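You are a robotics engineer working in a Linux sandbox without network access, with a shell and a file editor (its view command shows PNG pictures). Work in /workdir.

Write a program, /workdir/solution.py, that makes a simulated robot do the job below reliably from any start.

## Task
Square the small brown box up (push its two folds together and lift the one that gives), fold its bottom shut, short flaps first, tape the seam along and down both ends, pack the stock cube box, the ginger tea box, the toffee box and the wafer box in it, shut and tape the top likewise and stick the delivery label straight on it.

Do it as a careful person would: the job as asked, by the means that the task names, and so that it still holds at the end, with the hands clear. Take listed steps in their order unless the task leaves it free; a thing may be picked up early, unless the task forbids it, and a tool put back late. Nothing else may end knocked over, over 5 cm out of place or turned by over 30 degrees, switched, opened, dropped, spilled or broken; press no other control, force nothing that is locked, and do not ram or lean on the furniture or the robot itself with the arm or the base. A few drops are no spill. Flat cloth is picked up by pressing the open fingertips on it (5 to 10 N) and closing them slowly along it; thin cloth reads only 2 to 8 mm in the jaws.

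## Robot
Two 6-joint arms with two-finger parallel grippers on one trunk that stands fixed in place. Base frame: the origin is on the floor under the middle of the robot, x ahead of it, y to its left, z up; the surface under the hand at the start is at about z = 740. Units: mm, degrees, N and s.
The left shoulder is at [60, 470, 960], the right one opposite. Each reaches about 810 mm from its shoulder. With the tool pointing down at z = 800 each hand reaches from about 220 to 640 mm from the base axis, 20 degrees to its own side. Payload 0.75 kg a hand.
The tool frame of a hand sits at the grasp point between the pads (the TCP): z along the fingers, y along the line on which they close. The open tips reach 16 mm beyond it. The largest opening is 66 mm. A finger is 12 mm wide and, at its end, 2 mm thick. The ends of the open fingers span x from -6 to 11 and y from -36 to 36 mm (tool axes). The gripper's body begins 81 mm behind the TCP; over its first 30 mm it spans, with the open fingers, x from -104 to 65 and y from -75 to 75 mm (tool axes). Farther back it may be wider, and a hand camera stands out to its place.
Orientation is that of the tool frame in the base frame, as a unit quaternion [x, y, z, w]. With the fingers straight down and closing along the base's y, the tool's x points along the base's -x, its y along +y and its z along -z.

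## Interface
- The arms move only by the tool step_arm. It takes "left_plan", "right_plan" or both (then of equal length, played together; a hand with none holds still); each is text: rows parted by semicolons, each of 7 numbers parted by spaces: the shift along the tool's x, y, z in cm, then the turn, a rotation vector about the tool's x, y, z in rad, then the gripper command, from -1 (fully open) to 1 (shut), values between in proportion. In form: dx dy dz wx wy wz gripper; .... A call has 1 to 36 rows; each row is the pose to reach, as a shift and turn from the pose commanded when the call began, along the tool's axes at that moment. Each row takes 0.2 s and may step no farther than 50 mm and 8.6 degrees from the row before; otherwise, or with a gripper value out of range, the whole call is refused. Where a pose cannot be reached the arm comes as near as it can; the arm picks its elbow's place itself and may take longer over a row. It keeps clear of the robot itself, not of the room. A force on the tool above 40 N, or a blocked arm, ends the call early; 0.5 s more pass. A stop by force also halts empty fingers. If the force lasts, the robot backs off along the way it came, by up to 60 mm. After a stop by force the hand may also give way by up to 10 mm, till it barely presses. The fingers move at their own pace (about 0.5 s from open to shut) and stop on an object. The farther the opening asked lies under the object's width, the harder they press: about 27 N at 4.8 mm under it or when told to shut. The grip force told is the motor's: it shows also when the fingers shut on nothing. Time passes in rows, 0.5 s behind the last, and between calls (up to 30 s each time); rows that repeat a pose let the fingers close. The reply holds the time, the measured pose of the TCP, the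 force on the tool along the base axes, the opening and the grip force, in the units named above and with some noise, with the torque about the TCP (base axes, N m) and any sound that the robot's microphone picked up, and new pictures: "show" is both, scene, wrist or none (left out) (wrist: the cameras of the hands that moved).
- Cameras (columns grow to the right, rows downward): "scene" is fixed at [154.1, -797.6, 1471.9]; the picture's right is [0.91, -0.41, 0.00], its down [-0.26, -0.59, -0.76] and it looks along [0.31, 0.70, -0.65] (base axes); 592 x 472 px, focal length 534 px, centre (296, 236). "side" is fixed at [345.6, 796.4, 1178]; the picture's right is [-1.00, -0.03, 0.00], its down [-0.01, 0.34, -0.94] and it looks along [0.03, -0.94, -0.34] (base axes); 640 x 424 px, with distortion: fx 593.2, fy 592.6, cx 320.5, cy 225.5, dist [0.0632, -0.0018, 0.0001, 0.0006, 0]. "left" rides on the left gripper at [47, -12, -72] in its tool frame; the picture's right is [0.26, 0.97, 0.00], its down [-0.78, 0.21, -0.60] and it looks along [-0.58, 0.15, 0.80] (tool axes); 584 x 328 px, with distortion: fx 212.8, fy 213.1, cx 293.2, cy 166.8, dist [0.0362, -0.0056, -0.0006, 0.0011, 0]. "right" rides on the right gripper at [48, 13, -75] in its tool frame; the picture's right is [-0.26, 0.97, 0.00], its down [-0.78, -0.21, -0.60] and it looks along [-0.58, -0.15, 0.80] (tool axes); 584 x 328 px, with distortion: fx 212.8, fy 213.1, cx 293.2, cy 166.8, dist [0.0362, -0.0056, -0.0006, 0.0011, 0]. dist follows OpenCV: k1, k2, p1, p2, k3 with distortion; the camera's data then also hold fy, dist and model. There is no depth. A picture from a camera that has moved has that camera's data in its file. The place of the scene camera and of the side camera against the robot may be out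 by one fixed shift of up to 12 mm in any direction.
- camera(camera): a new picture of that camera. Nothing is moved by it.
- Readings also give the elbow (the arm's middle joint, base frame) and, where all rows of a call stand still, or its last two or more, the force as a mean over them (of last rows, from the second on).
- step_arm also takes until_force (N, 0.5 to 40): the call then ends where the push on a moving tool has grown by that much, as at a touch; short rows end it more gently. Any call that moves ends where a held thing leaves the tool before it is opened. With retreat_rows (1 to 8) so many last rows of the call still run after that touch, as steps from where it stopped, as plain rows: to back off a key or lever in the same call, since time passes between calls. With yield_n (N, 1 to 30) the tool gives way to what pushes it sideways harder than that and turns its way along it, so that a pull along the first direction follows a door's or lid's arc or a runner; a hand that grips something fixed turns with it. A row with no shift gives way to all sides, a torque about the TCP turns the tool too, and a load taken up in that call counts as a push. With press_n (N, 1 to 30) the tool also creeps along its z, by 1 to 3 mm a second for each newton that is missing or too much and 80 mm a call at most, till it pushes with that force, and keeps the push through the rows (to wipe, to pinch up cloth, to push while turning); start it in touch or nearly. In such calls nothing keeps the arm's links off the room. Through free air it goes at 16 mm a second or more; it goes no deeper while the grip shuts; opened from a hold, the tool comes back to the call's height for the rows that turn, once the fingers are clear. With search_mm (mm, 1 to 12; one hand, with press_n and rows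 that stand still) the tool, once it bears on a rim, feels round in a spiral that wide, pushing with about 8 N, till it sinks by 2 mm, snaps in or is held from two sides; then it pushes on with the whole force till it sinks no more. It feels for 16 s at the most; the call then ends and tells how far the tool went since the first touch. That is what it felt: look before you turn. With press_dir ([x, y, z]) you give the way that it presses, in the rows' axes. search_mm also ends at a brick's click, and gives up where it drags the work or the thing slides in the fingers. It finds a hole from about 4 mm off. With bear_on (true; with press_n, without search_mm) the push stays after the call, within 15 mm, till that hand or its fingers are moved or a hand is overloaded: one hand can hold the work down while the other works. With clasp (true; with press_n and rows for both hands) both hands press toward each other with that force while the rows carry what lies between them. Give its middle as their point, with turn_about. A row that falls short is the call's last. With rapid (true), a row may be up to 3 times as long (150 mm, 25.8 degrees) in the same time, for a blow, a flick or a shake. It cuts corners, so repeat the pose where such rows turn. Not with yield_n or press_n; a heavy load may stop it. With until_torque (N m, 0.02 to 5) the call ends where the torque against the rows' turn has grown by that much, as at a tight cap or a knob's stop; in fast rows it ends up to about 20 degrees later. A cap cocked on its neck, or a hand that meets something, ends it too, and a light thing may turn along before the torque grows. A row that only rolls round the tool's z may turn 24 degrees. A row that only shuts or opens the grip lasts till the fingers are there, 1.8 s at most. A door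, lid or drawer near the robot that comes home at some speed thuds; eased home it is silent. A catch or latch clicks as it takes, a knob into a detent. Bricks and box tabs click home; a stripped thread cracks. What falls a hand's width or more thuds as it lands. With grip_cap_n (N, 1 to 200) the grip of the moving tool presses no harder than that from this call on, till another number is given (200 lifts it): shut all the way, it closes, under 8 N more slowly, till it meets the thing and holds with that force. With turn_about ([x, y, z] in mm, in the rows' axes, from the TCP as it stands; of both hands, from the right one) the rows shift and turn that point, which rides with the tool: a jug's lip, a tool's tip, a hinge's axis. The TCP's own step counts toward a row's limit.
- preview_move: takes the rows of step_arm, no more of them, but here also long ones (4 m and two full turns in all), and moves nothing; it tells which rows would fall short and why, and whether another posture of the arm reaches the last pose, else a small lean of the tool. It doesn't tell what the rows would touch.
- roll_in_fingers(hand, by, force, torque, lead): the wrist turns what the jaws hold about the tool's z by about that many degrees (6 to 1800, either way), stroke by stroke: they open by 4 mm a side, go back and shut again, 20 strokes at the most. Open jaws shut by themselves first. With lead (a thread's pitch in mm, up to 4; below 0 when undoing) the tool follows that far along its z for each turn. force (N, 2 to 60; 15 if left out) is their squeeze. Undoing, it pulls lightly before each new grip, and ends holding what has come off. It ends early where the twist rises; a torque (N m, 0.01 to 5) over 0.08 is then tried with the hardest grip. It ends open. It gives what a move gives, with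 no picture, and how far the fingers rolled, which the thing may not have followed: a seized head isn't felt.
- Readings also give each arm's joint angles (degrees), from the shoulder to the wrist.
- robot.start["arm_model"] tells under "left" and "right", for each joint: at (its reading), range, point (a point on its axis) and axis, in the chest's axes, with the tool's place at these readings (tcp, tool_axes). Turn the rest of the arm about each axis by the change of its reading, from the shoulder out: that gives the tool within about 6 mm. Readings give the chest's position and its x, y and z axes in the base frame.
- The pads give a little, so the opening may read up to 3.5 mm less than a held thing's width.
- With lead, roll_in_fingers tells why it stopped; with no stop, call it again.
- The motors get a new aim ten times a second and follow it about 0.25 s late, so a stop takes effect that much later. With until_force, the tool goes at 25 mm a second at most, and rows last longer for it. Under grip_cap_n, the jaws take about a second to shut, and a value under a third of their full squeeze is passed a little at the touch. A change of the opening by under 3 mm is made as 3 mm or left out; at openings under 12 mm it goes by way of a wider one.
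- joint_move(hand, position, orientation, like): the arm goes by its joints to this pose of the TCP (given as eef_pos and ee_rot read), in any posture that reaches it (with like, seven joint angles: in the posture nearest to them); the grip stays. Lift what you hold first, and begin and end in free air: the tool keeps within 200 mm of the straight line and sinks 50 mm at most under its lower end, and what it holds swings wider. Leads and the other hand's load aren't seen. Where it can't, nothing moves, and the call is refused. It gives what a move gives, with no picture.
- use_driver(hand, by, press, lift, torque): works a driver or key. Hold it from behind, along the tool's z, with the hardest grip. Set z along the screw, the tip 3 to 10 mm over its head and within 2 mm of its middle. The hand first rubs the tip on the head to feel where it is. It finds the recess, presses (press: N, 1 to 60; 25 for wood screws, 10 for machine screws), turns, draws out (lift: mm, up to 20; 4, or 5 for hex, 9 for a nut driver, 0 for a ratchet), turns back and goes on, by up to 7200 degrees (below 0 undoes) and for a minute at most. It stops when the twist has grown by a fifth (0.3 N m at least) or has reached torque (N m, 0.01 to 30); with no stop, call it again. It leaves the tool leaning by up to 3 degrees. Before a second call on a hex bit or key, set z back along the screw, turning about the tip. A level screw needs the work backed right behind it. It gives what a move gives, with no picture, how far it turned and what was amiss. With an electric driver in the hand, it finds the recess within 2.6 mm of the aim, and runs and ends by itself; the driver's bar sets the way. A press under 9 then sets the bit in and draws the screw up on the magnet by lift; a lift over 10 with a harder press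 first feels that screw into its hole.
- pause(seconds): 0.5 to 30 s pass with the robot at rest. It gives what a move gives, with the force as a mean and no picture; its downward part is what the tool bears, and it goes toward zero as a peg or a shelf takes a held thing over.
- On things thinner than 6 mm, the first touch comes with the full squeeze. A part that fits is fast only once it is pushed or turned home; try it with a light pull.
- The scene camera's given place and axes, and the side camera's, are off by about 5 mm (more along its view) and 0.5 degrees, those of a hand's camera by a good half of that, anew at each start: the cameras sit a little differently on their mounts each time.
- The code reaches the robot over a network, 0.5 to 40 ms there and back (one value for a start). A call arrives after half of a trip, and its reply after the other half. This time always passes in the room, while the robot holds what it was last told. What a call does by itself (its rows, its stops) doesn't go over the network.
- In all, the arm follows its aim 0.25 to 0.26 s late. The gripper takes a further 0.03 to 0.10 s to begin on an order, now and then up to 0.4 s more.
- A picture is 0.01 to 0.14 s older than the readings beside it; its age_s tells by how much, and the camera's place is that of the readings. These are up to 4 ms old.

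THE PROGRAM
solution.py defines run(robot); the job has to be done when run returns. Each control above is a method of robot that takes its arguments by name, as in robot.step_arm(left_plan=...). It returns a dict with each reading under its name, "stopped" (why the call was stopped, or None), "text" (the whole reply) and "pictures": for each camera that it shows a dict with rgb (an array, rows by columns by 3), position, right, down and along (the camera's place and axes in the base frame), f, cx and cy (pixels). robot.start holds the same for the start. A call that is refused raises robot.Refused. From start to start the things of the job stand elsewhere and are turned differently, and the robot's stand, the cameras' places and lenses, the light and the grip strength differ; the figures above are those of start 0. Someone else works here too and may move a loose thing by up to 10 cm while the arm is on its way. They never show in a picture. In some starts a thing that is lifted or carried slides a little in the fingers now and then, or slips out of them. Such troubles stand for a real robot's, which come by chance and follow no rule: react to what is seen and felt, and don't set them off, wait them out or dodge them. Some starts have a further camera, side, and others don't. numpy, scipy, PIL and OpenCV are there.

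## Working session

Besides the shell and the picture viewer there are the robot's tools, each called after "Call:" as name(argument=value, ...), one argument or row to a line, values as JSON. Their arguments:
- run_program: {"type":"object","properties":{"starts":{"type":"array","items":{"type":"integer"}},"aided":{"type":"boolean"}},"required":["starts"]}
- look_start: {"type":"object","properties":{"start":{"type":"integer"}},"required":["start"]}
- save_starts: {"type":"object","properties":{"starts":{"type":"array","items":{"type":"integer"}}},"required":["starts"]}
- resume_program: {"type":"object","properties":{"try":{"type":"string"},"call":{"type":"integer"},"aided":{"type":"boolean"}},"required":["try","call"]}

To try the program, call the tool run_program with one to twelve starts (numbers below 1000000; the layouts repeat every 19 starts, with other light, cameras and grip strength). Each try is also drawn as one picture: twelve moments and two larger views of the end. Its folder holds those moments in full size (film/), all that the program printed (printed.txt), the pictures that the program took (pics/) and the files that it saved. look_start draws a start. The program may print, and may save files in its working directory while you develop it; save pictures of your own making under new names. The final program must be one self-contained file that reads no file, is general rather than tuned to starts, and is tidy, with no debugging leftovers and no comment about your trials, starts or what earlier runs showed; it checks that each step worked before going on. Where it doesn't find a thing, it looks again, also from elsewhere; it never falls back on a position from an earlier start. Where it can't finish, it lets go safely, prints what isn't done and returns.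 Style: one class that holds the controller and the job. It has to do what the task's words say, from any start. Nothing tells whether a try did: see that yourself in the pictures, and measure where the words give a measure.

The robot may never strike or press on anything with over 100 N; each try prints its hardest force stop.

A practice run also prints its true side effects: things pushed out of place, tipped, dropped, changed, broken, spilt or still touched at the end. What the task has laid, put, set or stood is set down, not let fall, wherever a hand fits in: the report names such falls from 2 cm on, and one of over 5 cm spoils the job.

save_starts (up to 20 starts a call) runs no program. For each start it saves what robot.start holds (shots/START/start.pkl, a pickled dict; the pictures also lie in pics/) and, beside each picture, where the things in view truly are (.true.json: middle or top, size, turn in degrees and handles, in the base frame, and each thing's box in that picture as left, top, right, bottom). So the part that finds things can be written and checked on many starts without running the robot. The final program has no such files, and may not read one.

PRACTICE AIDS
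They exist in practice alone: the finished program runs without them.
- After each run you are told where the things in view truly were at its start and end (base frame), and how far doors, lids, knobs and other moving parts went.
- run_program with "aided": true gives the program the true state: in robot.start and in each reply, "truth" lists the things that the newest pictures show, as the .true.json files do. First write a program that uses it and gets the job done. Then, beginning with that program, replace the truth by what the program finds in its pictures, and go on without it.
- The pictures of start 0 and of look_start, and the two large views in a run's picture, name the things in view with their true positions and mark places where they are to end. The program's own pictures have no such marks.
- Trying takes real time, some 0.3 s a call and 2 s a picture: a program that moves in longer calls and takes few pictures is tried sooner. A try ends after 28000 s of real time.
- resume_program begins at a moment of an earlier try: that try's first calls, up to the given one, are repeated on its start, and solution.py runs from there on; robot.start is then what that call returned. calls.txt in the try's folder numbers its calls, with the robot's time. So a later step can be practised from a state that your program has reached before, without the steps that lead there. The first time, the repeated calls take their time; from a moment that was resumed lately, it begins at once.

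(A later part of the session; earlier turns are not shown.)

```bash
cd /workdir && sed -n 1,420p src/g_job.py
```

```text
    # -------------------------------------------------------------- making the box

    def box(self):
        return box_pose(self.stance, self.known[self.stance])

    def squaring(self, x, ignore=()):
        """Both hands' ways for squaring a flat carton that lies at x, and their merit."""
        ignore = (*ignore, 'box', 'table')
        stops = [(heel / 3 + abs(slant - 30) / 2, heel, slant, side)
                 for heel in (0, 10) for slant in (30, 24, 36, 16) for side in (1, -1)]
        stop, left = self.choose('left', partial(squaring_stop, x), stops, ignore, 0)
        lifts = [(abs(y) / 10, (5.5, 4, 7)[self.setbacks % 3], y, side) for y in (0, -35, 35) for side in (1, -1)]
        lift, right = self.choose('right', partial(squaring_lift, x), lifts, ignore, OPEN)
        return {'left': stop, 'right': lift}, min(left, right)

    def standing(self, x, ignore=()):
        """The right hand's way for standing up a tube that lies at x, and its merit."""
        options = [(abs(along) / 5 + abs(abs(slant) - 20) / 8, along, slant, side)
                   for along in (0, -25, 25) for slant in (-30, -15, 0, 15, 22, 30, 37) for side in (1, -1)]
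        script = partial(standing_up, x, box_pose('inverted', self.bench - CREEP))
        return self.choose('right', script, options, (*ignore, 'box'), 50)

    def turning(self, x, filling, ignore=()):
        """Both hands' ways for turning the box over from x to where it is filled, and their merit."""
        def script(hand, turn, rolls):
            return turning_over(hand, box_pose('inverted', x), box_pose('upright', filling), turn, rolls[hand])
        options = [(abs(left - 100) / 8 + right / 3, turn, dict(left=left, right=right))
                   for turn in (1, -1) for left in (100, 75, 125, 150) for right in (0, 12)]
        return self.choose_both(script, options, (0, OPEN), ignore)

    def sliding(self, stance, x, place, ignore=()):
        """Both hands' ways for sliding the box from x to another place, and their merit."""
        def script(hand, along, pitches):
            return clasping(hand, stance, x, place, along, pitches[hand])
        options = [(abs(along) / 10 + (left + right - 18) / 4, along, dict(left=left, right=right))
                   for along in (0, -30, -60) for left in (9, 28) for right in (9, 28, 42)]
        return self.choose_both(script, options, (OPEN, OPEN), ignore)

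    def closing(self, B, ignore=()):
        """The left hand's way for holding the long flaps down, and its merit."""
        options = [((turn - 38) / 1.5, side, turn) for side in (1, -1) for turn in (38, 46, 54)]
        return self.choose('left', partial(holding_long, B), options, ('box', *ignore), OPEN)

    def folding_right(self, stance, x, flap, skew=0, ignore=()):
        script = partial(folding, box_pose(stance, x), hinge(flap, 0, skew), flap in (NEAR, FAR))
        slants = (0, -8, -16, -24, -32) if flap == RIGHT else (0, 8, -8)
        options = [(abs(slant) / 2, side, slant) for side in (1, -1) for slant in slants]
        return self.choose('right', script, options, ('box', *ignore), 0)

    def folding_left(self, stance, x, skew=0, ignore=()):
        script = partial(folding_level, box_pose(stance, x), hinge(LEFT, 0, skew))
        options = [(0, -10, 0), (5, -12, 7), (10, -20, 14), (15, -30, 20), (20, -45, 26)]
        return self.choose('left', script, options, ('box', *ignore), OPEN)

    def course(self, stance, x, grip, ignore=()):
        """The tool's way when it tapes a box that stands at x, and its merit."""
        way = [taping(box_pose(stance, x), *step) @ grip
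               for steps in taping_steps(stance, grip).values() for step in steps]
        return way, self.rate('right', way, ('box', 'tape gun', *ignore), 22, *gun_load(grip))[0]

    def sealing(self, stance, x, ignore=()):
        """The merits of the ways that tape a box at x, and that hold and fold its long flaps."""
        yield self.course(stance, x, gun_grip(11), ignore)[1]
        yield self.closing(box_pose(stance, x), ignore)[1] - 3
        yield self.folding_right(stance, x, RIGHT, 0, ignore)[1]
        yield self.folding_left(stance, x, 0, ignore)[1]

    def choose_places(self):
        """Chooses where the box is shut and where it is filled."""
        def for_filling(x):
            yield min(2 * gap(footprint(x), fixed), (x[0] - self.table[0]) / 2 - 25)
            yield self.turning(x, x, GOODS)[1] + 14

        def for_shutting(x):
            yield 2 * min(gap(footprint(x), fixed), gap(footprint(x - CREEP), fixed))
            yield (x[0] - self.table[0]) / 2 - 27
            yield from (merit + 11 for stance in ('upright', 'inverted') for merit in self.sealing(stance, x, GOODS))
            yield self.sliding('upright', self.filling, x, GOODS)[1] + 12
            yield self.sliding('inverted', x, self.filling, GOODS)[1] + 12
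        fixed = self.obstacles(('box', 'stand', 'shoulders', *GOODS))
        shifts = [(np.linalg.norm(shift) / 8, FILLING + shift)
                  for shift in itertools.product((0, -15, 15, 30), range(0, 91, 15), (0, 6, -6))]
        (self.filling,), _ = self.best(shifts, lambda x: least(for_filling(x)))
        shifts = [(np.linalg.norm(np.multiply(shift, [1, .7, 2])) / 10, BENCH + shift)
                  for shift in itertools.product((0, 10, -10, 20, 30), (0, -20, -40, -60, 20), (0, -3, -6, 3))]
        (self.bench,), _ = self.best(shifts, lambda x: least(for_shutting(x)))

    def choose_drag(self):
        """Where to press on the flat carton and how to draw it so that it can be squared and stood up.

        If no single pull does that, it is drawn toward the place that suits best.
        """
        def clearances(x, pull):
            yield 3 * (apply(lying(x), [[-140, -127, 0], [180, -127, 0]])[:, 0].min() - STAND - 8 * pull.any())
            if pull.any():
                yield 3 * (gap(flat_solids(x)[0], fixed) - min(room, 20)) + 30
                yield 3 * (x[0] - min(flat[0], self.table[0] + 105)) + 30

        def merits(along, pull):
            x = dragged(flat, along, pull)
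            yield from clearances(x, pull)
            yield self.standing(squared(x), GOODS)[1] + 6
            yield self.squaring(x, GOODS)[1] + (2 if pull.any() else 8)

        def nearness(along, pull):
            x = dragged(flat, along, pull)
            return min(0, *clearances(x, pull)) - np.linalg.norm((x - SQUARING) * [1, 1, 5]) / 4
        fixed, flat = self.obstacles(('box', 'stand', 'shoulders', *GOODS)), self.known['flat']
        room = gap(flat_solids(flat)[0], fixed)
        drags = [(4 + far / 20, along, rot(UP, toward) @ EX * far)
                 for along in (-130, 0, 130) for far in (40, 70, 100) for toward in range(0, 360, 45)]
        drag, merit = self.best([(0, 0, 0 * EX)] + drags, lambda *o: least(merits(*o)))
        return drag if merit > -12 else self.best(drags, nearness)[0]

    def make_room(self, place):
        """Moves the goods that are hard to grip, or in the way of box or left hand if it is squared at this place.

        After a setback it makes do with less room.
        """
        def free(name, x, margin):
            (solid,), margin = goods_solids(name, x), margin - 5 * self.setbacks
            return gap(solid, areas) > margin and all((block_distance(c, solid) - r).min() > margin for c, r in lanes)

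        def cleared(name):
            return any(self.shift_goods(name, [x for x in self.free_spots(name) if free(name, x, margin)])
                       for margin in (22, 12))
        areas = [footprint(self.bench - CREEP, 10), footprint(self.filling, 45), footprint(self.filling + 120 * EX, 45)]
        areas += flat_solids(place) if np.abs(place - self.known['flat']).max() > 1 else []
        plans = [self.squaring(place), self.sliding('upright', self.filling, self.bench, GOODS),
                 *[self.turning(x, self.filling, GOODS) for x in (self.bench, self.filling)]]
        paths = [self.rate('left', ways['left'], ('box', 'table', *GOODS), 0)[1] for ways, _ in plans]
        lanes = [self.balls('left', path, 0) for path in paths if path is not None]
        for name in sorted(GOODS, key=lambda name: -self.known[name][1]):
            self.draw_goods(name, partial(free, name, margin=18))
            if not (free(name, self.known[name], 9) or cleared(name)):
                if not (self.shift_goods(name, self.free_spots(name)) and cleared(name)):
                    raise RuntimeError('there is no free spot for the %s' % name)

    def lay_out(self):
        """Clears the work place, and draws the flat carton to where both hands get at it."""
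        self.choose_places()
        for _ in range(6):
            flat = self.see('right', 'flat')
            along, pull = self.choose_drag()
            self.make_room(dragged(flat, along, pull))
            if not pull.any():
                return
            self.drag('box', apply(lying(flat), [along, 0, 14]), pull, (0, 60, -60), 11)

    def square(self):
        """Pushes the flat carton's two folds together, lifts the right one as it gives, and bends the tube square."""
        self.lay_out()
        ways, _ = self.squaring(self.see('right', 'flat'))
        (stop, lift), inward = ways.values(), -lying(self.known['flat'])[:3, 0]
        self.together(ways, (0, OPEN), ('box', 'table'))
        if not self.unmoved('right', 'flat'):
            raise RuntimeError('the box has been moved')
        self.both(ways, 1, 1, 8)
        for harder in range(0, 21, 3):
            self.move({'right': shifted(lift[2], harder * inward)}, mm=3)
            if np.dot(self.reading['right_contact_force'], inward + UP / 3) < -13:
                break
        self.move({'right': [shifted(T, harder * share * inward) for T, share in zip(lift[3:7], (1, 1, .7, .3))]}, mm=4)
        self.move({'right': lift[7:9]}, mm=8)
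        self.move({'left': stop[2:5], 'right': lift[8:11]}, mm=6)
        self.move({'right': lift[11]}, mm=5)
        if self.pressing('right', -UP) < 2:
            raise RuntimeError('the fold has not risen')
        self.move({'left': stop[5:]}, mm=15)
        self.move({'right': lift[12:]}, mm=8)
        self.note('tube', squared(self.known['flat']))
        tube, views = self.see('right', 'tube'), [self.picture('right')]
        flat = self.search(views, flat_model, [self.known['flat']], [20, 20, 10])
        if abs(tube[3]) > 30 or self.cover(views, flat_model(flat)) > self.cover(views, THINGS['tube']['model'](tube)):
            self.note('flat', flat)
            raise RuntimeError('the box has sprung back')

    def stand_up(self):
        """Stands the tube on its top flaps, so that its bottom is up."""
        way, _ = self.standing(self.known['tube'])
        self.opening['right'] = OPEN
        self.park('left')
        self.reach('right', way, ('box',))
        self.move({'right': way[1]}, mm=12)
        if not 1 < self.jaws('right', 0) < 12:
            self.jaws('right', OPEN)
            raise RuntimeError('the fingers missed the flap')
        self.move({'right': way[2:6]}, mm=12, deg=4)
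        self.jaws('right', 50)
        self.move({'right': way[6]})
        self.note('inverted', np.r_[self.bench - CREEP, .7 * self.known['tube'][3], np.zeros(4)])
        self.see('right', 'inverted')

    def turn_over(self):
        """Turns the box over between both hands. Squeezing any harder, the left arm could not lift it."""
        if self.turning(self.see('right', 'inverted'), self.filling)[1] < 3:
            self.slide(self.filling)
        ways, _ = self.turning(self.known['inverted'], self.filling)
        self.together(ways, (0, OPEN))
        self.both(ways, 1, 1, 12)
        self.settle(*SIDE)
        for slack in (3, 1.5, 0):
            self.move({hand: back(way[2], slack) for hand, way in ways.items()}, mm=4)
            if np.linalg.norm(self.reading['left_contact_force']) > 20:
                break
        ways = {hand: [*way[:3], back(way[3], slack), *way[4:]] for hand, way in ways.items()}
        for first, last, mm in ((3, 16, 12), (17, 17, 5), (18, 19, 8)):
            self.both(ways, first, last, mm)
        self.note('inverted', np.r_[self.filling, self.known['inverted'][3:]])
        if self.taped(0, looks=1):
            raise RuntimeError('the box has not turned over')
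        self.note('upright', np.r_[self.filling, np.zeros(5)])

    def clasp(self, place):
        """Slides the box to a place between both hands, and tells whether they could get at it."""
        ways, merit = self.sliding(self.stance, self.known[self.stance], place)
        if merit > WORST:
            self.together(ways, (OPEN, OPEN))
            self.both(ways, 1, 1, 12)
            self.settle(*SIDE)
            self.both(ways, 2, 2, 4)
            self.both(ways, 3, 6, 7)
            self.note(self.stance, np.r_[place, self.known[self.stance][3:]])
        return merit > WORST

    def push(self, aside, turn):
        """Pushes the box to the left with the right hand, and tells whether that could get at it."""
        x = self.known[self.stance]
        place = np.r_[apply(lying(x), aside * EY)[:2], x[2] + turn, x[3:]]
        script = partial(clasping, 'right', self.stance, x, place, 0)
        way, merit = self.choose('right', script, [(0, 9), (5, 28), (8, 42)], ('box',), OPEN)
        if merit > WORST:
            self.opening['right'] = OPEN
            self.reach('right', way, ('box',))
            self.move({'right': way[1:]}, mm=7)
            self.note(self.stance, place)
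        return merit > WORST

    def tow(self, far):
        """Draws the box along its seam with the right hand, and tells whether that could get at it."""
        x = self.known[self.stance]
        script = partial(towing, self.box(), hinge(RIGHT, x[4 + RIGHT], x[3]), far)
        options = [(abs(slant) / 4, slant, side) for slant in (0, 15, -15) for side in (1, -1)]
        way, merit = self.choose('right', script, options, ('box',), 50)
        if merit > WORST:
            self.opening['right'] = 50
            self.reach('right', way, ('box',))
            self.move({'right': way[1]}, mm=12)
            self.jaws('right', 0)
            self.move({'right': way[2]}, mm=6)
            self.jaws('right', 50)
            self.move({'right': way[3]})
            self.note(self.stance, np.r_[apply(lying(x), far * EX)[:2], x[2:]])
        return merit > WORST

    def slide(self, place, within=18):
        """Brings the standing box to a place between both hands, which have to turn farther than it does.

        They hardly take it along its seam: that way it is towed, as long as a long flap stands.
        If it stands too far right for the left hand, the right one pushes it over.
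        """
        slack = 0
        for _ in range(5):
            x = self.known[self.stance]
            ahead, aside = (place - x[:3])[:2] @ lying(x)[:2, :2] * [x[4 + RIGHT] < 20, 1]
            across = max(abs(aside), 2.5 * abs(x[2] - place[2]))
            if max(abs(ahead), across) < within:
                return
            aim = place + [0, 0, slack * np.clip((place[2] - x[2]) / 3, -1, 1)]
            if abs(ahead) > across and self.tow(ahead):
                self.see('right', self.stance)
            elif self.clasp(aim):
                slack = min(abs(aim[2] - self.see('right', self.stance)[2]), 14)
            elif aside > within and self.push(aside, np.clip(place[2] - x[2], -aside / 5, aside / 5)):
                self.see('right', self.stance)
            else:
                return

    def bend_long_flaps(self, script, rest):
        """Bends both long flaps so that they rest at some angle. Only the left one shows in the box's outline."""
        options = [(0, 0), (8, -25), (16, -50)]
        ways, _ = self.choose_both(lambda hand, along: script(hand, self.box(), along), options, (OPEN, OPEN))
        self.together(ways, (OPEN, OPEN))
        self.both(ways, 1, 99, 7)
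        before = self.known['upright'][4 + LEFT]
        self.note_flaps({LEFT: rest, RIGHT: rest})
        self.see('right', 'upright', otherwise={LEFT: before})

    # -------------------------------------------------------------- packing

    def next_goods(self):
        """The first of the goods still to be packed that lies, or can be laid, where the right hand can take it."""
        for name in GOODS:
            if name not in self.packed.values():
                if self.handy(name, self.known[name]) > GOOD or \
                        self.shift_goods(name, [x for x in self.free_spots(name) if self.handy(name, x) > GOOD]):
                    return name
        raise RuntimeError('the right hand cannot get at the goods')

    def pack(self, count):
        """Packs one more of the goods, unless there are so many in the box."""
        def way_in(column, row, tilt, turn):
            end = packing(self.box(), half, column, row, tilt) @ pose(R=rot(UP, turn)) @ grip
            return [shifted(end, self.box()[:3, :3] @ [-x * column, -y * row, z])
                    for x, y, z in ((10, 25, 200), (2, 2, 35), (0, 0, 2))]
        if len(self.packed) >= count:
            return
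        self.see('right', 'upright')
        for farther in (5, 11):
            angle = self.known['upright'][4 + LEFT]
            if angle > -6:
                self.bend_long_flaps(partial(spreading, start=np.clip(angle, 0, 5) + farther), -25)
        name = self.next_goods()
        grip = self.lift_goods('right', name, PACKING_GRIPS)
        half = goods_solids(name, self.known[name])[0][1]
        options = [(abs(tilt - 15) / 2 - row + 40 * (column * (GOODS[name][1][2] - 35) < 0), column, row, tilt, turn)
                   for column, row in itertools.product((1, -1), repeat=2) if (column, row) not in self.packed
                   for tilt in (12, 15, 18, 21) for turn in (0, 180)]
        opening = min(2 * half[1] + 9, OPEN)
        (column, row, *rest), _ = self.best(options, lambda *o: self.rate('right', way_in(*o), ('table',), opening)[0])
        self.put('right', way_in(column, row, *rest), opening, 'upright')
        self.note(name, [*self.at('right')[:2, 3], *self.known[name][2:]])
        if not len(self.in_box(name)):
            self.dropped[name] = 'right'
            raise RuntimeError('the %s is not in the box' % name)
        self.packed[column, row] = name
        del self.solids[name]

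    def in_box(self, name):
        """The points in the box at which the right camera sees one of the goods."""
        grid, view = np.mgrid[-95:96:10, -55:56:10, -12:-11].reshape(3, -1).T, self.picture('right')
        allow_for_shade(view, GOODS[name][0], self.cast['right'])
        found = grid[self.shows(view, apply(self.box(), grid), GOODS[name][0])]
        return found if len(found) > 6 else found[:0]

    def find_fallen(self):
        """Looks for whatever has slipped out of a hand: goods in the box and on the table, then the gun."""
        for name in set(self.dropped) & set(GOODS):
            inside = []
            if self.stance == 'upright':
                above = self.viewpoints('right', self.box()[:3, 3], (250, 330), (0, 12), ('box', name), below=0)
                self.go_to_any('right', above)
                inside = self.in_box(name)
            if len(inside):
                free = [place for place in itertools.product((1, -1), repeat=2) if place not in self.packed]
                self.packed[max(free, key=inside.mean(0)[:2].dot)] = name
                del self.solids[name]
            else:
                self.see(self.dropped[name], name)
            del self.dropped[name]
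        if self.dropped:
            self.find_gun()

    # -------------------------------------------------------------- shutting and taping

    def fold(self, flap):
        """Folds an upper flap with the right hand, which stays on it, and gives that hand's way."""
        x = self.known[self.stance]
        way, _ = self.folding_right(self.stance, x, flap, 0 if flap == RIGHT else x[3])
        self.opening['right'] = 0
        self.reach('right', way, ('box',))
        self.move({'right': way[1]}, mm=15)
        self.move({'right': way[2:]}, mm=7)
        return way

    def note_flaps(self, angles):
        self.note(self.stance, with_flaps(self.known[self.stance], angles))

    def fold_short_flaps(self):
        """Folds each short flap past level. If it pushes the box away instead, it is folded again after the other."""
        lowest = self.known[self.stance][[4 + LEFT, 4 + RIGHT]].min()
        if lowest < -12:
            self.bend_long_flaps(partial(raising, start=lowest), 5)
        for flap in (NEAR, FAR, NEAR, FAR):
            if self.known[self.stance][4 + flap] < 52:
                self.slide(self.bench - CREEP * (self.known[self.stance][3] > 7), 24)
                before, way = self.box(), self.fold(flap)
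                self.move({'right': [way[-3], shifted(way[-3], 100 * UP)]})
                self.note_flaps({flap: 68})
                self.see('right', self.stance, otherwise={flap: 10})
                if apart(before, self.box())[0] > 26:
                    self.note_flaps({flap: 20})
        if self.known[self.stance][[4 + NEAR, 4 + FAR]].min() < 45:
            raise RuntimeError('the short flaps do not stay folded')

    def line_up(self, within):
        """Slides the box to where it is shut, the more exactly the worse the arms get at it where it stands."""
        merit = least(self.sealing(self.stance, self.known[self.stance])) - 10 * self.setbacks
        self.slide(self.bench, within if merit > 3 else 15 if merit > -10 else 9)

    def fold_in(self):
        """Folds the short upper flaps, and the left one over them so that it keeps them down."""
        self.fold_short_flaps()
        self.line_up(22)
        x = self.known[self.stance]
        fold, hold = self.folding_left(self.stance, x, x[3])[0], holding_short(self.box())
        self.together({'left': fold, 'right': hold}, (OPEN, OPEN))
        self.move({'right': hold[1]})
        self.move({'right': hold[2:]}, mm=6, deg=3)
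        self.move({'right': shifted(hold[3], -np.clip(2 + 1.5 * self.pressing('right', -UP), 2, 11) * UP)}, mm=3)
        self.move({'left': fold[1]}, mm=15)
        self.move({'left': fold[2:6]}, mm=7)
        self.move({'right': [shifted(hold[3], 30 * UP), back(shifted(hold[3], 30 * UP), 100)]})
        self.move({'left': fold[6]}, mm=7)
        jammed = self.pressing('left', -UP) > 24
        self.move({'left': fold[11 if jammed else 7:]}, mm=7 if jammed else 10)
        self.move({'left': shifted(fold[-1], [-30, 190, 30])})
        if jammed:
            self.note_flaps({NEAR: 50, FAR: 50} if self.setbacks % 2 else {})
            raise RuntimeError('the long flap has jammed on a short one')
        self.note_flaps({NEAR: 85, FAR: 85, LEFT: 43})
        self.see('right', self.stance)

    def shut(self):
        """Folds the upper flaps, and leaves the left hand holding them down."""
        if self.known[self.stance][[4 + NEAR, 4 + FAR]].mean() < 76 or self.known[self.stance][4 + LEFT] < 20:
            self.fold_in()
        self.line_up(40)
        self.fold(RIGHT)
```

```bash
cd /workdir && sed -n 420,800p src/g_job.py
```

```text
        self.fold(RIGHT)
        self.note_flaps({RIGHT: 90})
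        self.busy = {'right'}
        hold, _ = self.closing(self.box())
        self.opening['left'] = OPEN
        self.reach('left', hold, ('box',))
        self.move({'left': hold[1:]}, mm=7)
        self.move({'right': shifted(self.aim('right'), self.box()[:3, :3] @ [0, -60, 100])})
        self.busy = {'left'}
        self.note_flaps(dict.fromkeys(range(4), 90))
        level = 33 < self.pressing('left', -UP) < 48
        if not level or all(self.see('right', self.stance, otherwise={RIGHT: a})[4 + RIGHT] < 70 for a in (45, 90)):
            raise RuntimeError('the long flaps are not down')

    def see_gun(self, again=False):
        """Finds how the gun sits in the jaws: roughly by its colours, then by its edges. It seldom slides again."""
        def gun(s):
            return shifted(about([2, 0, 4], UP, s[4]) @ about([2, 0, 4], EY, s[0]), s[1:4]) @ inv(gun_grip(11))

        def misfit(s, width):
            pixels = project(view, self.mount['right'], apply(gun(s), GUN_EDGES))
            misses = map_coordinates(to_edge, pixels.T[::-1], order=1, cval=1.3 * width)
            slid = again * min((((s - self.seat) / [.8, 1, 2, 1, 9]) ** 2).sum(), 30)
            return slid + ((s / [20, 3, 2, 3, 1.5]) ** 2).sum() - np.exp(-(misses / width) ** 2).sum()
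        view = self.picture('right')
        slopes = [cv2.Sobel(1000 * view['logs'], -1, *axis).astype(np.int16) for axis in ((1, 0), (0, 1))]
        to_edge = cv2.distanceTransform(255 - cv2.Canny(*slopes, 110, 260, L2gradient=True), cv2.DIST_L2, 0)
        rough = self.search([view], lambda s: gun_model(self.at('right') @ gun(s)),
                            [np.r_[a, 2, 0, 0, 1] for a in range(-42, 31, 6)], [3, 3, 2, 0, 0])
        fits = [rough + [a, x + a / 2, y, z + a, 0]
                for a in range(-8, 9, 2) for x, y, z in itertools.product((-2, 0, 2), repeat=3)]
        for width, count in ((5, 14), (3, 8), (1.7, 4)):
            fits = sorted(fits, key=partial(misfit, width=width))[:count] + [self.seat]
            fits = [minimize(misfit, s, width, options=dict(eps=.03, maxiter=25)).x for s in fits]
        found = min(fits, key=partial(misfit, width=1.7))
        self.seat = found if misfit(found, 1.7) < -.3 * len(GUN_EDGES) else rough
        self.grip = inv(gun(self.seat * [1, 1, 1, 1, 0]))

    def find_gun(self):
        """Finds the gun, and brings it to its place if it has fallen or lies where it cannot be taken for taping."""
        def merit(x):
            return self.choose('right', partial(gun_picking, x, 15), GUN_LIFTS, ('tape gun', 'table'), 44)[1]
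        x = self.see('right', 'tape gun')
        if self.gun_home is None or 'tape gun' not in self.dropped and np.abs(x - self.gun_home).max() > 35:
            shifts = [(11 + abs(ahead) / 20 + abs(turn) / 3, x + [ahead, 0, turn, 0])
                      for ahead in (0, 30, -30) for turn in (0, 9, 16, 22, -12)]
            (self.gun_home,), _ = self.best([(0, x)] + shifts, merit)
        for _ in range(6):
            x = self.known['tape gun']
            away = wrap(self.gun_home - x, np.array([9999, 9999, 360, 99]))
            if np.abs(away / [2, 2, 1, .1]).max() < (8 if merit(x) > 0 else 3):
                break
            self.dropped['tape gun'] = 'right'
            if not self.fetch_gun(x, away):
                self.rake_gun(x)
        if self.known['tape gun'][3] > .5:
            raise RuntimeError('the tape gun does not lie on its side')
        self.dropped.pop('tape gun', None)

    def fetch_gun(self, x, away):
        """Draws the gun to its place, or lifts it there if it must be turned round or over; tells whether it could."""
        def way(script, *option):
            return script(self.known['tape gun'], *option)
        drawing = [(along / 10 + abs(slant) / 6 - turn / 60, x + away, along, slant, turn) for turn in (180, 0)
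                   for along, slant in ((0, 0), (0, 24), (40, -15), (90, -25), (90, 0), (100, 32))]
        hanging = [(abs(along - 70) / 5 + abs(slant) / 5 + abs(around) / 90, AT_HAND, along, slant, turn, around)
                   for along in (70, 90, 45) for slant in (0, 20, -20)
                   for turn in (0, 180) for around in (0, 360, -360)]
        free = x[3] < .5 and abs(away[2]) < 115 and self.gun_room(x, away) > -5
        means = (free, gun_drawing, drawing, 100), (x[3] < 1.5, gun_hanging, hanging, 15)
        for suits, script, options, force in means:
            if suits and self.choose('right', partial(way, script), options, ('tape gun', 'table'), 44)[1] > -12:
                self.draw('right', 'tape gun', partial(way, script), options, 22, 44, force)
                return True
        return False

    def gun_room(self, x, step):
        """The gun's least distance from the box while it is drawn from x by a step."""
        return min(gap(solid, self.solids['box'])
                   for share in (.3, .6, 1) for solid in gun_solids(x + share * step)[2:])

    def rake_gun(self, x):
        """Drags the gun by its roll to where it can be gripped. If it stands on edge, this tips it over."""
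        top = apply(gun_pose(x), ROLL) + 25 * UP
        if x[3] > 1.5:
            across = max((side * gun_pose(x)[:3, 2] for side in (1, -1)),
                         key=lambda across: min(self.gun_room(x, np.r_[-110 * across, 0]), 0))
            self.drag('tape gun', top + 29 * UP - 14 * across, -85 * across, range(-180, 180, 30), 10)
        else:
            def merit(pull):
                return max(self.rate('right', dragging(top + 22 * unit(pull), pull, turn), ('tape gun', 'table'), 0)[0]
                           for turn in range(-180, 180, 30)) + min(self.gun_room(x, np.r_[pull, 0]), 0)
            pulls = [rot(UP, toward) @ EX * 110 for toward in range(0, 360, 30)]
            (pull,), _ = self.best([(math.dist(x[:2] + pull[:2], AT_HAND[:2]) / 8, pull) for pull in pulls], merit)
            self.drag('tape gun', top + 22 * unit(pull), pull, range(-180, 180, 30), 11)
        self.see('right', 'tape gun')

    def take_gun(self):
        """Brings the gun to the far end of the box, and tells whether it sits well enough in the hand to tape with."""
        course = partial(self.course, self.stance, self.known[self.stance])
        self.find_gun()
        costs = {slant: 38 - slant - course(gun_grip(slant))[1] for slant in (15, 11, 7)}
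        options = [(costs[slant] + cost, slant, *lift) for slant in costs for cost, *lift in GUN_LIFTS]
        self.take('right', 'tape gun', lambda *o: gun_picking(self.known['tape gun'], *o), options, 22, 44, 100)
        G = gun_pose(self.known['tape gun'])
        self.grip = inv(G) @ self.aim('right') @ pose((inv(self.aim('right')) @ self.at('right'))[:3, 3] * [1, 0, 1])
        self.held['right'], self.load['right'] = gun_load(self.grip)
        self.move({'right': self.holding['right'][1][3:]}, mm=8, deg=3)
        self.reach('right', course(self.grip)[0], ('box',))
        self.see_gun()
        return any(path[0, 4] * self.wanted['right'][4] > 0 and self.ease(path) > 3
                   for path in self.ways('right', course(self.grip)[0]))

    def roll(self, steps, mm=6, pried=0):
        """Takes the gun through some steps, and gives what was heard: tape rips as it is laid, and snaps when cut."""
        grip, self.heard = about(self.grip[:3, 3], UP, pried) @ self.grip, ''
        self.move({'right': [taping(self.box(), *step) @ grip for step in steps]}, mm=mm, deg=3)
        return self.heard

    def pried(self, width):
        """The degrees by which the gun has given way, from how far it pries the jaws open beyond this width."""
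        return np.clip(4.7 * (self.reading['right_width'] - width), 0, 18)

    def roll_on(self, steps, width):
        """Rolls along an end of the box, again and harder till the tape takes, and gives where the roller met it."""
        before, (x, *first), (_, *last) = steps
        end = np.sign(x)
        for harder in (0, 3, 6):
            taken = 'rip' in self.roll([before, (x - end * harder, *first)], 4, -end * self.pried(width))
            pried = -end * self.pried(width)
            gun = self.at('right') @ inv(self.grip) @ about(self.grip[:3, 3], UP, -pried)
            wall, _, z = apply(inv(self.box()) @ gun, ROLLER)
            aim = wall - end * (11 + harder)
            if 'rip' in self.roll([(aim, z + 5, *first[1:]), (aim, *last)], 4, pried) and taken or harder == 6:
                return wall
            self.roll([(before[0] + 5 * end, *last), (before[0] + 5 * end, *first)], 8, pried)

    def land(self, steps, width):
        """Sets the roller on the seam and rolls it on, again and farther in if it catches behind the flaps' ends."""
        *down, last = steps
        for farther in (0, 12, 24):
            self.roll([*[(x - farther, *rest) for x, *rest in down], last])
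            if self.pried(width) < 6:
                return
        raise RuntimeError('the roller has caught on the box')

    def cut(self, steps, width):
        """Tips the blade onto the tape, deeper each time until it snaps, and tells whether it did."""
        return any('snap' in self.roll([(x + deeper, *rest) for x, *rest in steps], 6, self.pried(width))
                   for deeper in (0, 4, 8))

    def tape(self):
        """Runs the gun up the far end, along the seam and down the near end, and cuts the tape there."""
        for _ in range(2):
            if self.take_gun():
                break
            self.put_back('right')
        else:
            raise RuntimeError('the arm cannot take the gun round the box as it sits in the hand')
        steps, width = taping_steps(self.stance, self.grip), self.reading['right_width']
        self.roll(steps['come'], mm=10)
        farther = .7 * np.clip(self.roll_on(steps['up'], width) - 126, -10, 5)
        self.note(self.stance, np.r_[apply(self.box(), farther * EX)[:2], self.known[self.stance][2:]])
        self.roll(steps['over'])
        self.see_gun(again=True)
        steps = taping_steps(self.stance, self.grip)
        self.land(steps['start'], width)
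        aside, _ = self.choose('left', partial(holding_aside, self.aim('left'), self.box()),
                               [(turn / 2, turn) for turn in range(0, 33, 8)], ('box',))
        self.move({'left': aside[1:]}, mm=10)
        self.roll(steps['along'])
        self.roll(steps['round'])
        self.see_gun(again=True)
        self.roll_on(steps['down'], width)
        cut = self.cut(steps['cut'], width)
        self.roll(steps['off'], mm=10)
        self.move({'left': [aside[2], back(aside[2], 100)]})
        self.busy.clear()
        self.put_back('right')
        if not cut:
            raise RuntimeError('the tape was not cut')

    def taped(self, end, looks=3):
        """Whether there is tape down the far (1) or near end (-1), or along the seam (0). Glare may spoil one look."""
        B = self.box()
        if end:
            points = np.linspace([113.5 * end, 0, 43], [113.5 * end, 0, 21], 6)
            slant, headings = (30, 55), heading(-end * B[:3, 0]) + np.array([-35, 35])
        else:
            points, slant, headings = np.linspace([-95, 0, TOP], [95, 0, TOP], 20), (10, 45), (0, 360)
        places = self.viewpoints('right', apply(B, points.mean(0)), (180, 280), slant, ('box',), headings, 22, 1000)
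        if not len(places):
            raise RuntimeError('the tape is not to be seen')
        self.opening['right'], seen, found, tried = OPEN, False, False, []
        for _ in range(looks):
            self.go_to_any('right', [q for q in places if all(np.abs(q - p)[:3].max() > .2 for p in tried)] or places)
            tried.append(self.wanted['right'])
            view = self.picture('right')
            pixels = np.array([project(view, self.camera(view), apply(B, points + y * EY))
                               for y in (-7, 7, -52, 52)]).T[::-1]
            hue = map_coordinates(cv2.blur(view['layers'][0] - view['layers'][1], (3, 3)), pixels, order=1)
            light = np.log(map_coordinates(view['layers'][2], pixels, order=1) + .02)
            visible = map_coordinates(view['colours'] != COLOURS.index('hidden'), pixels, order=0).all(1)
            browner, brighter = (shade[:, :2].min(1) - shade[:, 2:].max(1) for shade in (hue, light))
            seen, found = seen | visible, found | visible & ((browner > .12) | (brighter > .1))
            if found.sum() > .8 * max(seen.sum(), len(points) / 2):
                return True
        return False

    def seal(self):
        """Shuts and tapes the upper end of the box, unless that is found done."""
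        folded = self.known[self.stance][4 + RIGHT] > 30
        self.see('right', self.stance, otherwise={LEFT: 50, RIGHT: 50} if folded else None)
        if folded:
            if all(map(self.taped, (1, 0, -1))):
                return
            self.note_flaps({LEFT: 50, RIGHT: 50})
        self.shut()
        self.tape()
        if not all(map(self.taped, (1, 0, -1))):
            raise RuntimeError('the tape has gaps')

    # -------------------------------------------------------------- the label

    def labelling(self):
        """The left hand's ways to peel the label off and lay it on the box, its pinch on it, and their merit."""
        def ways(turn, side):
            feeder, pinch = lying(self.known['feeder'], FEEDER_HEIGHT), label_grip(turn, side, 90)
            return peeling(feeder, label_grip(turn, side, 72)), laying(self.box() @ LABEL_PLACE, pinch), pinch

        def merit(*option):
            return least(self.rate('left', way, (touched,), 26)[0]
                         for way, touched in zip(ways(*option), ('feeder', 'box')))
        options = [(abs(turn + 15) / 5, turn, side) for turn in (0, -15, -25, -35, -45) for side in (1, -1)]
        option, found = self.best(options, merit)
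        return *ways(*option), found

    def peel(self):
        """Takes the label from its feeder; the box makes way if it has to."""
        self.see('right' if 'left' in self.dazzled else 'left', 'feeder')
        if self.labelling()[3] < GOOD:
            self.see('right', 'upright')
            self.slide(self.filling)
        way, _, pinch, _ = self.labelling()
        self.opening['left'] = 26
        self.reach('left', way, ('feeder',))
        self.settle('left')
        self.move({'left': way[1]}, mm=6)
        self.jaws('left', 0)
        self.move({'left': way[2:]}, mm=6)
        self.pinch = pinch

    def label_error(self):
        """The label's pose as seen from the place where it should lie."""
        self.note('label', [*self.laid[:2, 3], heading(self.laid[:, 0]), 12])
        return inv(self.laid) @ lying(self.see('right', 'label'), self.laid[2, 3])

    def lay_label(self):
        """Lays the label on the box without letting go of it. As it may stick, it is not lifted again."""
        self.busy = {'left'}
        self.see('right', 'upright')
        place = self.box() @ LABEL_PLACE
        lay, self.held['left'] = laying(place, self.pinch), np.array([[0, 0, 65, 50.]])
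        self.reach('left', lay, ('box',))
        self.held['left'] = np.zeros((0, 4))
        if not self.unmoved('right', 'upright'):
            raise RuntimeError('the box has been moved')
        self.move({'left': lay[1:3]}, mm=6, deg=3)
        self.laid = place

    def fix_label(self):
        """Slides the label straight, presses its far end on and lets go of it."""
        for askew in (2, 3)[self.setbacks // 2:]:
            error = self.label_error()
            if np.less(apart(error, pose()), (12, askew)).all():
                break
            self.pinch = inv(between(pose(), error, min(1, 10 / apart(error, pose())[1]))) @ self.pinch
            self.move({'left': laying(self.laid, self.pinch)[2]}, mm=4, deg=1.5)
        lay = laying(self.laid, self.pinch)
        self.dab([38])
        self.opening['left'], self.pinch = 14, None
        self.move({'left': [lay[3], lay[3]]})
        self.move({'left': lay[4]}, mm=4)
        self.move({'left': lay[5]})
        self.busy.clear()
        self.move({'right': shifted(self.aim('right'), 35 * UP)})

    def label(self):
        """Peels, lays, straightens and presses on the label, from wherever a setback has left that."""
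        if self.laid is None:
            if self.pinch is None:
                self.peel()
            self.lay_label()
        if self.pinch is not None:
            self.fix_label()
        self.dab([14, -14, -42])
        self.move({'right': shifted(self.aim('right'), 60 * UP)})
        if np.greater(apart(self.label_error(), pose()), (30, 6)).any():
            raise RuntimeError('the label lies askew')

    def dab(self, spots):
        """Presses the label on at some spots along it, and stays on the last."""
        way, _ = self.choose('right', partial(dabbing, self.laid, spots), [(0, 1), (0, -1)], ('box',), 36)
        self.opening['right'] = 36
        self.reach('right', way, ('box',))
        self.move({'right': way[1:]}, mm=6)

    # -------------------------------------------------------------- the whole job

    def let_go(self):
        """Draws the hands back from what they touch and sets down what they hold. One with the laid label stays."""
        self.busy = set() if self.pinch is None or self.laid is None else {'left'}
        hands = [hand for hand in SIDE if hand not in self.busy]
        for hand in hands:
            width = self.reading[hand + '_width']
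            if self.lost(hand):
                name = self.unload(hand)
                self.dropped[name] = hand
                self.note(name, np.r_[self.at(hand)[:2, 3], self.known[name][2:]])
                self.jaws(hand, OPEN, grip_cap_n=200)
            elif hand not in self.holding and width > self.opening[hand] + 1.5:
                self.jaws(hand, min(width + 25, OPEN), grip_cap_n=200)
            ways = [shifted(back(self.at(hand), far), up * UP) for far, up in ((50, 40), (0, 60), (50, 0))]
            ways = [T for T in ways if self.follow(hand, self.wanted[hand], [T], [6]) is not None]
            if ways and self.clearance(hand, self.wanted[hand])[0] < 20:
                self.move({hand: ways[0]}, mm=10)
        for hand in list(self.holding):
            self.put_back(hand)
        for hand in hands:
            self.park(hand)

    def steps(self):
        return [('find the things', self.survey),
                ('square the box', self.square),
                ('stand it up', self.stand_up),
                ('shut and tape its bottom', self.seal),
                ('turn it over', self.turn_over),
                *[('pack %d of the goods' % count, partial(self.pack, count)) for count in (1, 2, 3, 4)],
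                ('shut and tape the top', self.seal),
                ('stick the label on', self.label)]

    def attempt(self, what, step):
        """Runs a step, and tells whether it worked."""
        try:
            step()
            return True
        except Exception as trouble:
            print('Could not %s: %s.' % (what, trouble))
            return False

    def recover(self):
        """Clears the hands and looks for what has fallen. That may fall again, so each look begins with empty hands."""
        for _ in range(4):
            if self.attempt('let go', self.let_go) and self.attempt('find what has fallen', self.find_fallen):
                return
        self.attempt('let go', self.let_go)

    def achieve(self, what, step):
        """Runs a step, and tells whether it worked in the end. After each setback it recovers and tries again."""
        for self.setbacks in range(5):
            if not self.holding and self.attempt(what, step):
                return True
            self.recover()
        return False

    def work(self):
        """Does the steps in their order, as far as it can, clears the hands and tells what is not done."""
        steps = self.steps()
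        while steps and self.achieve(*steps[0]):
            del steps[0]
        self.opening['left'], self.pinch = OPEN, None
        self.recover()
        undone = [what for what, _ in steps] + ['pick up the fallen %s' % name for name in self.dropped]
        if not self.attempt('let go', self.let_go):
            undone.append('clear the hands')
        print('Not done: %s.' % ', '.join(undone) if undone else 'The box is packed, taped and labelled.')
```

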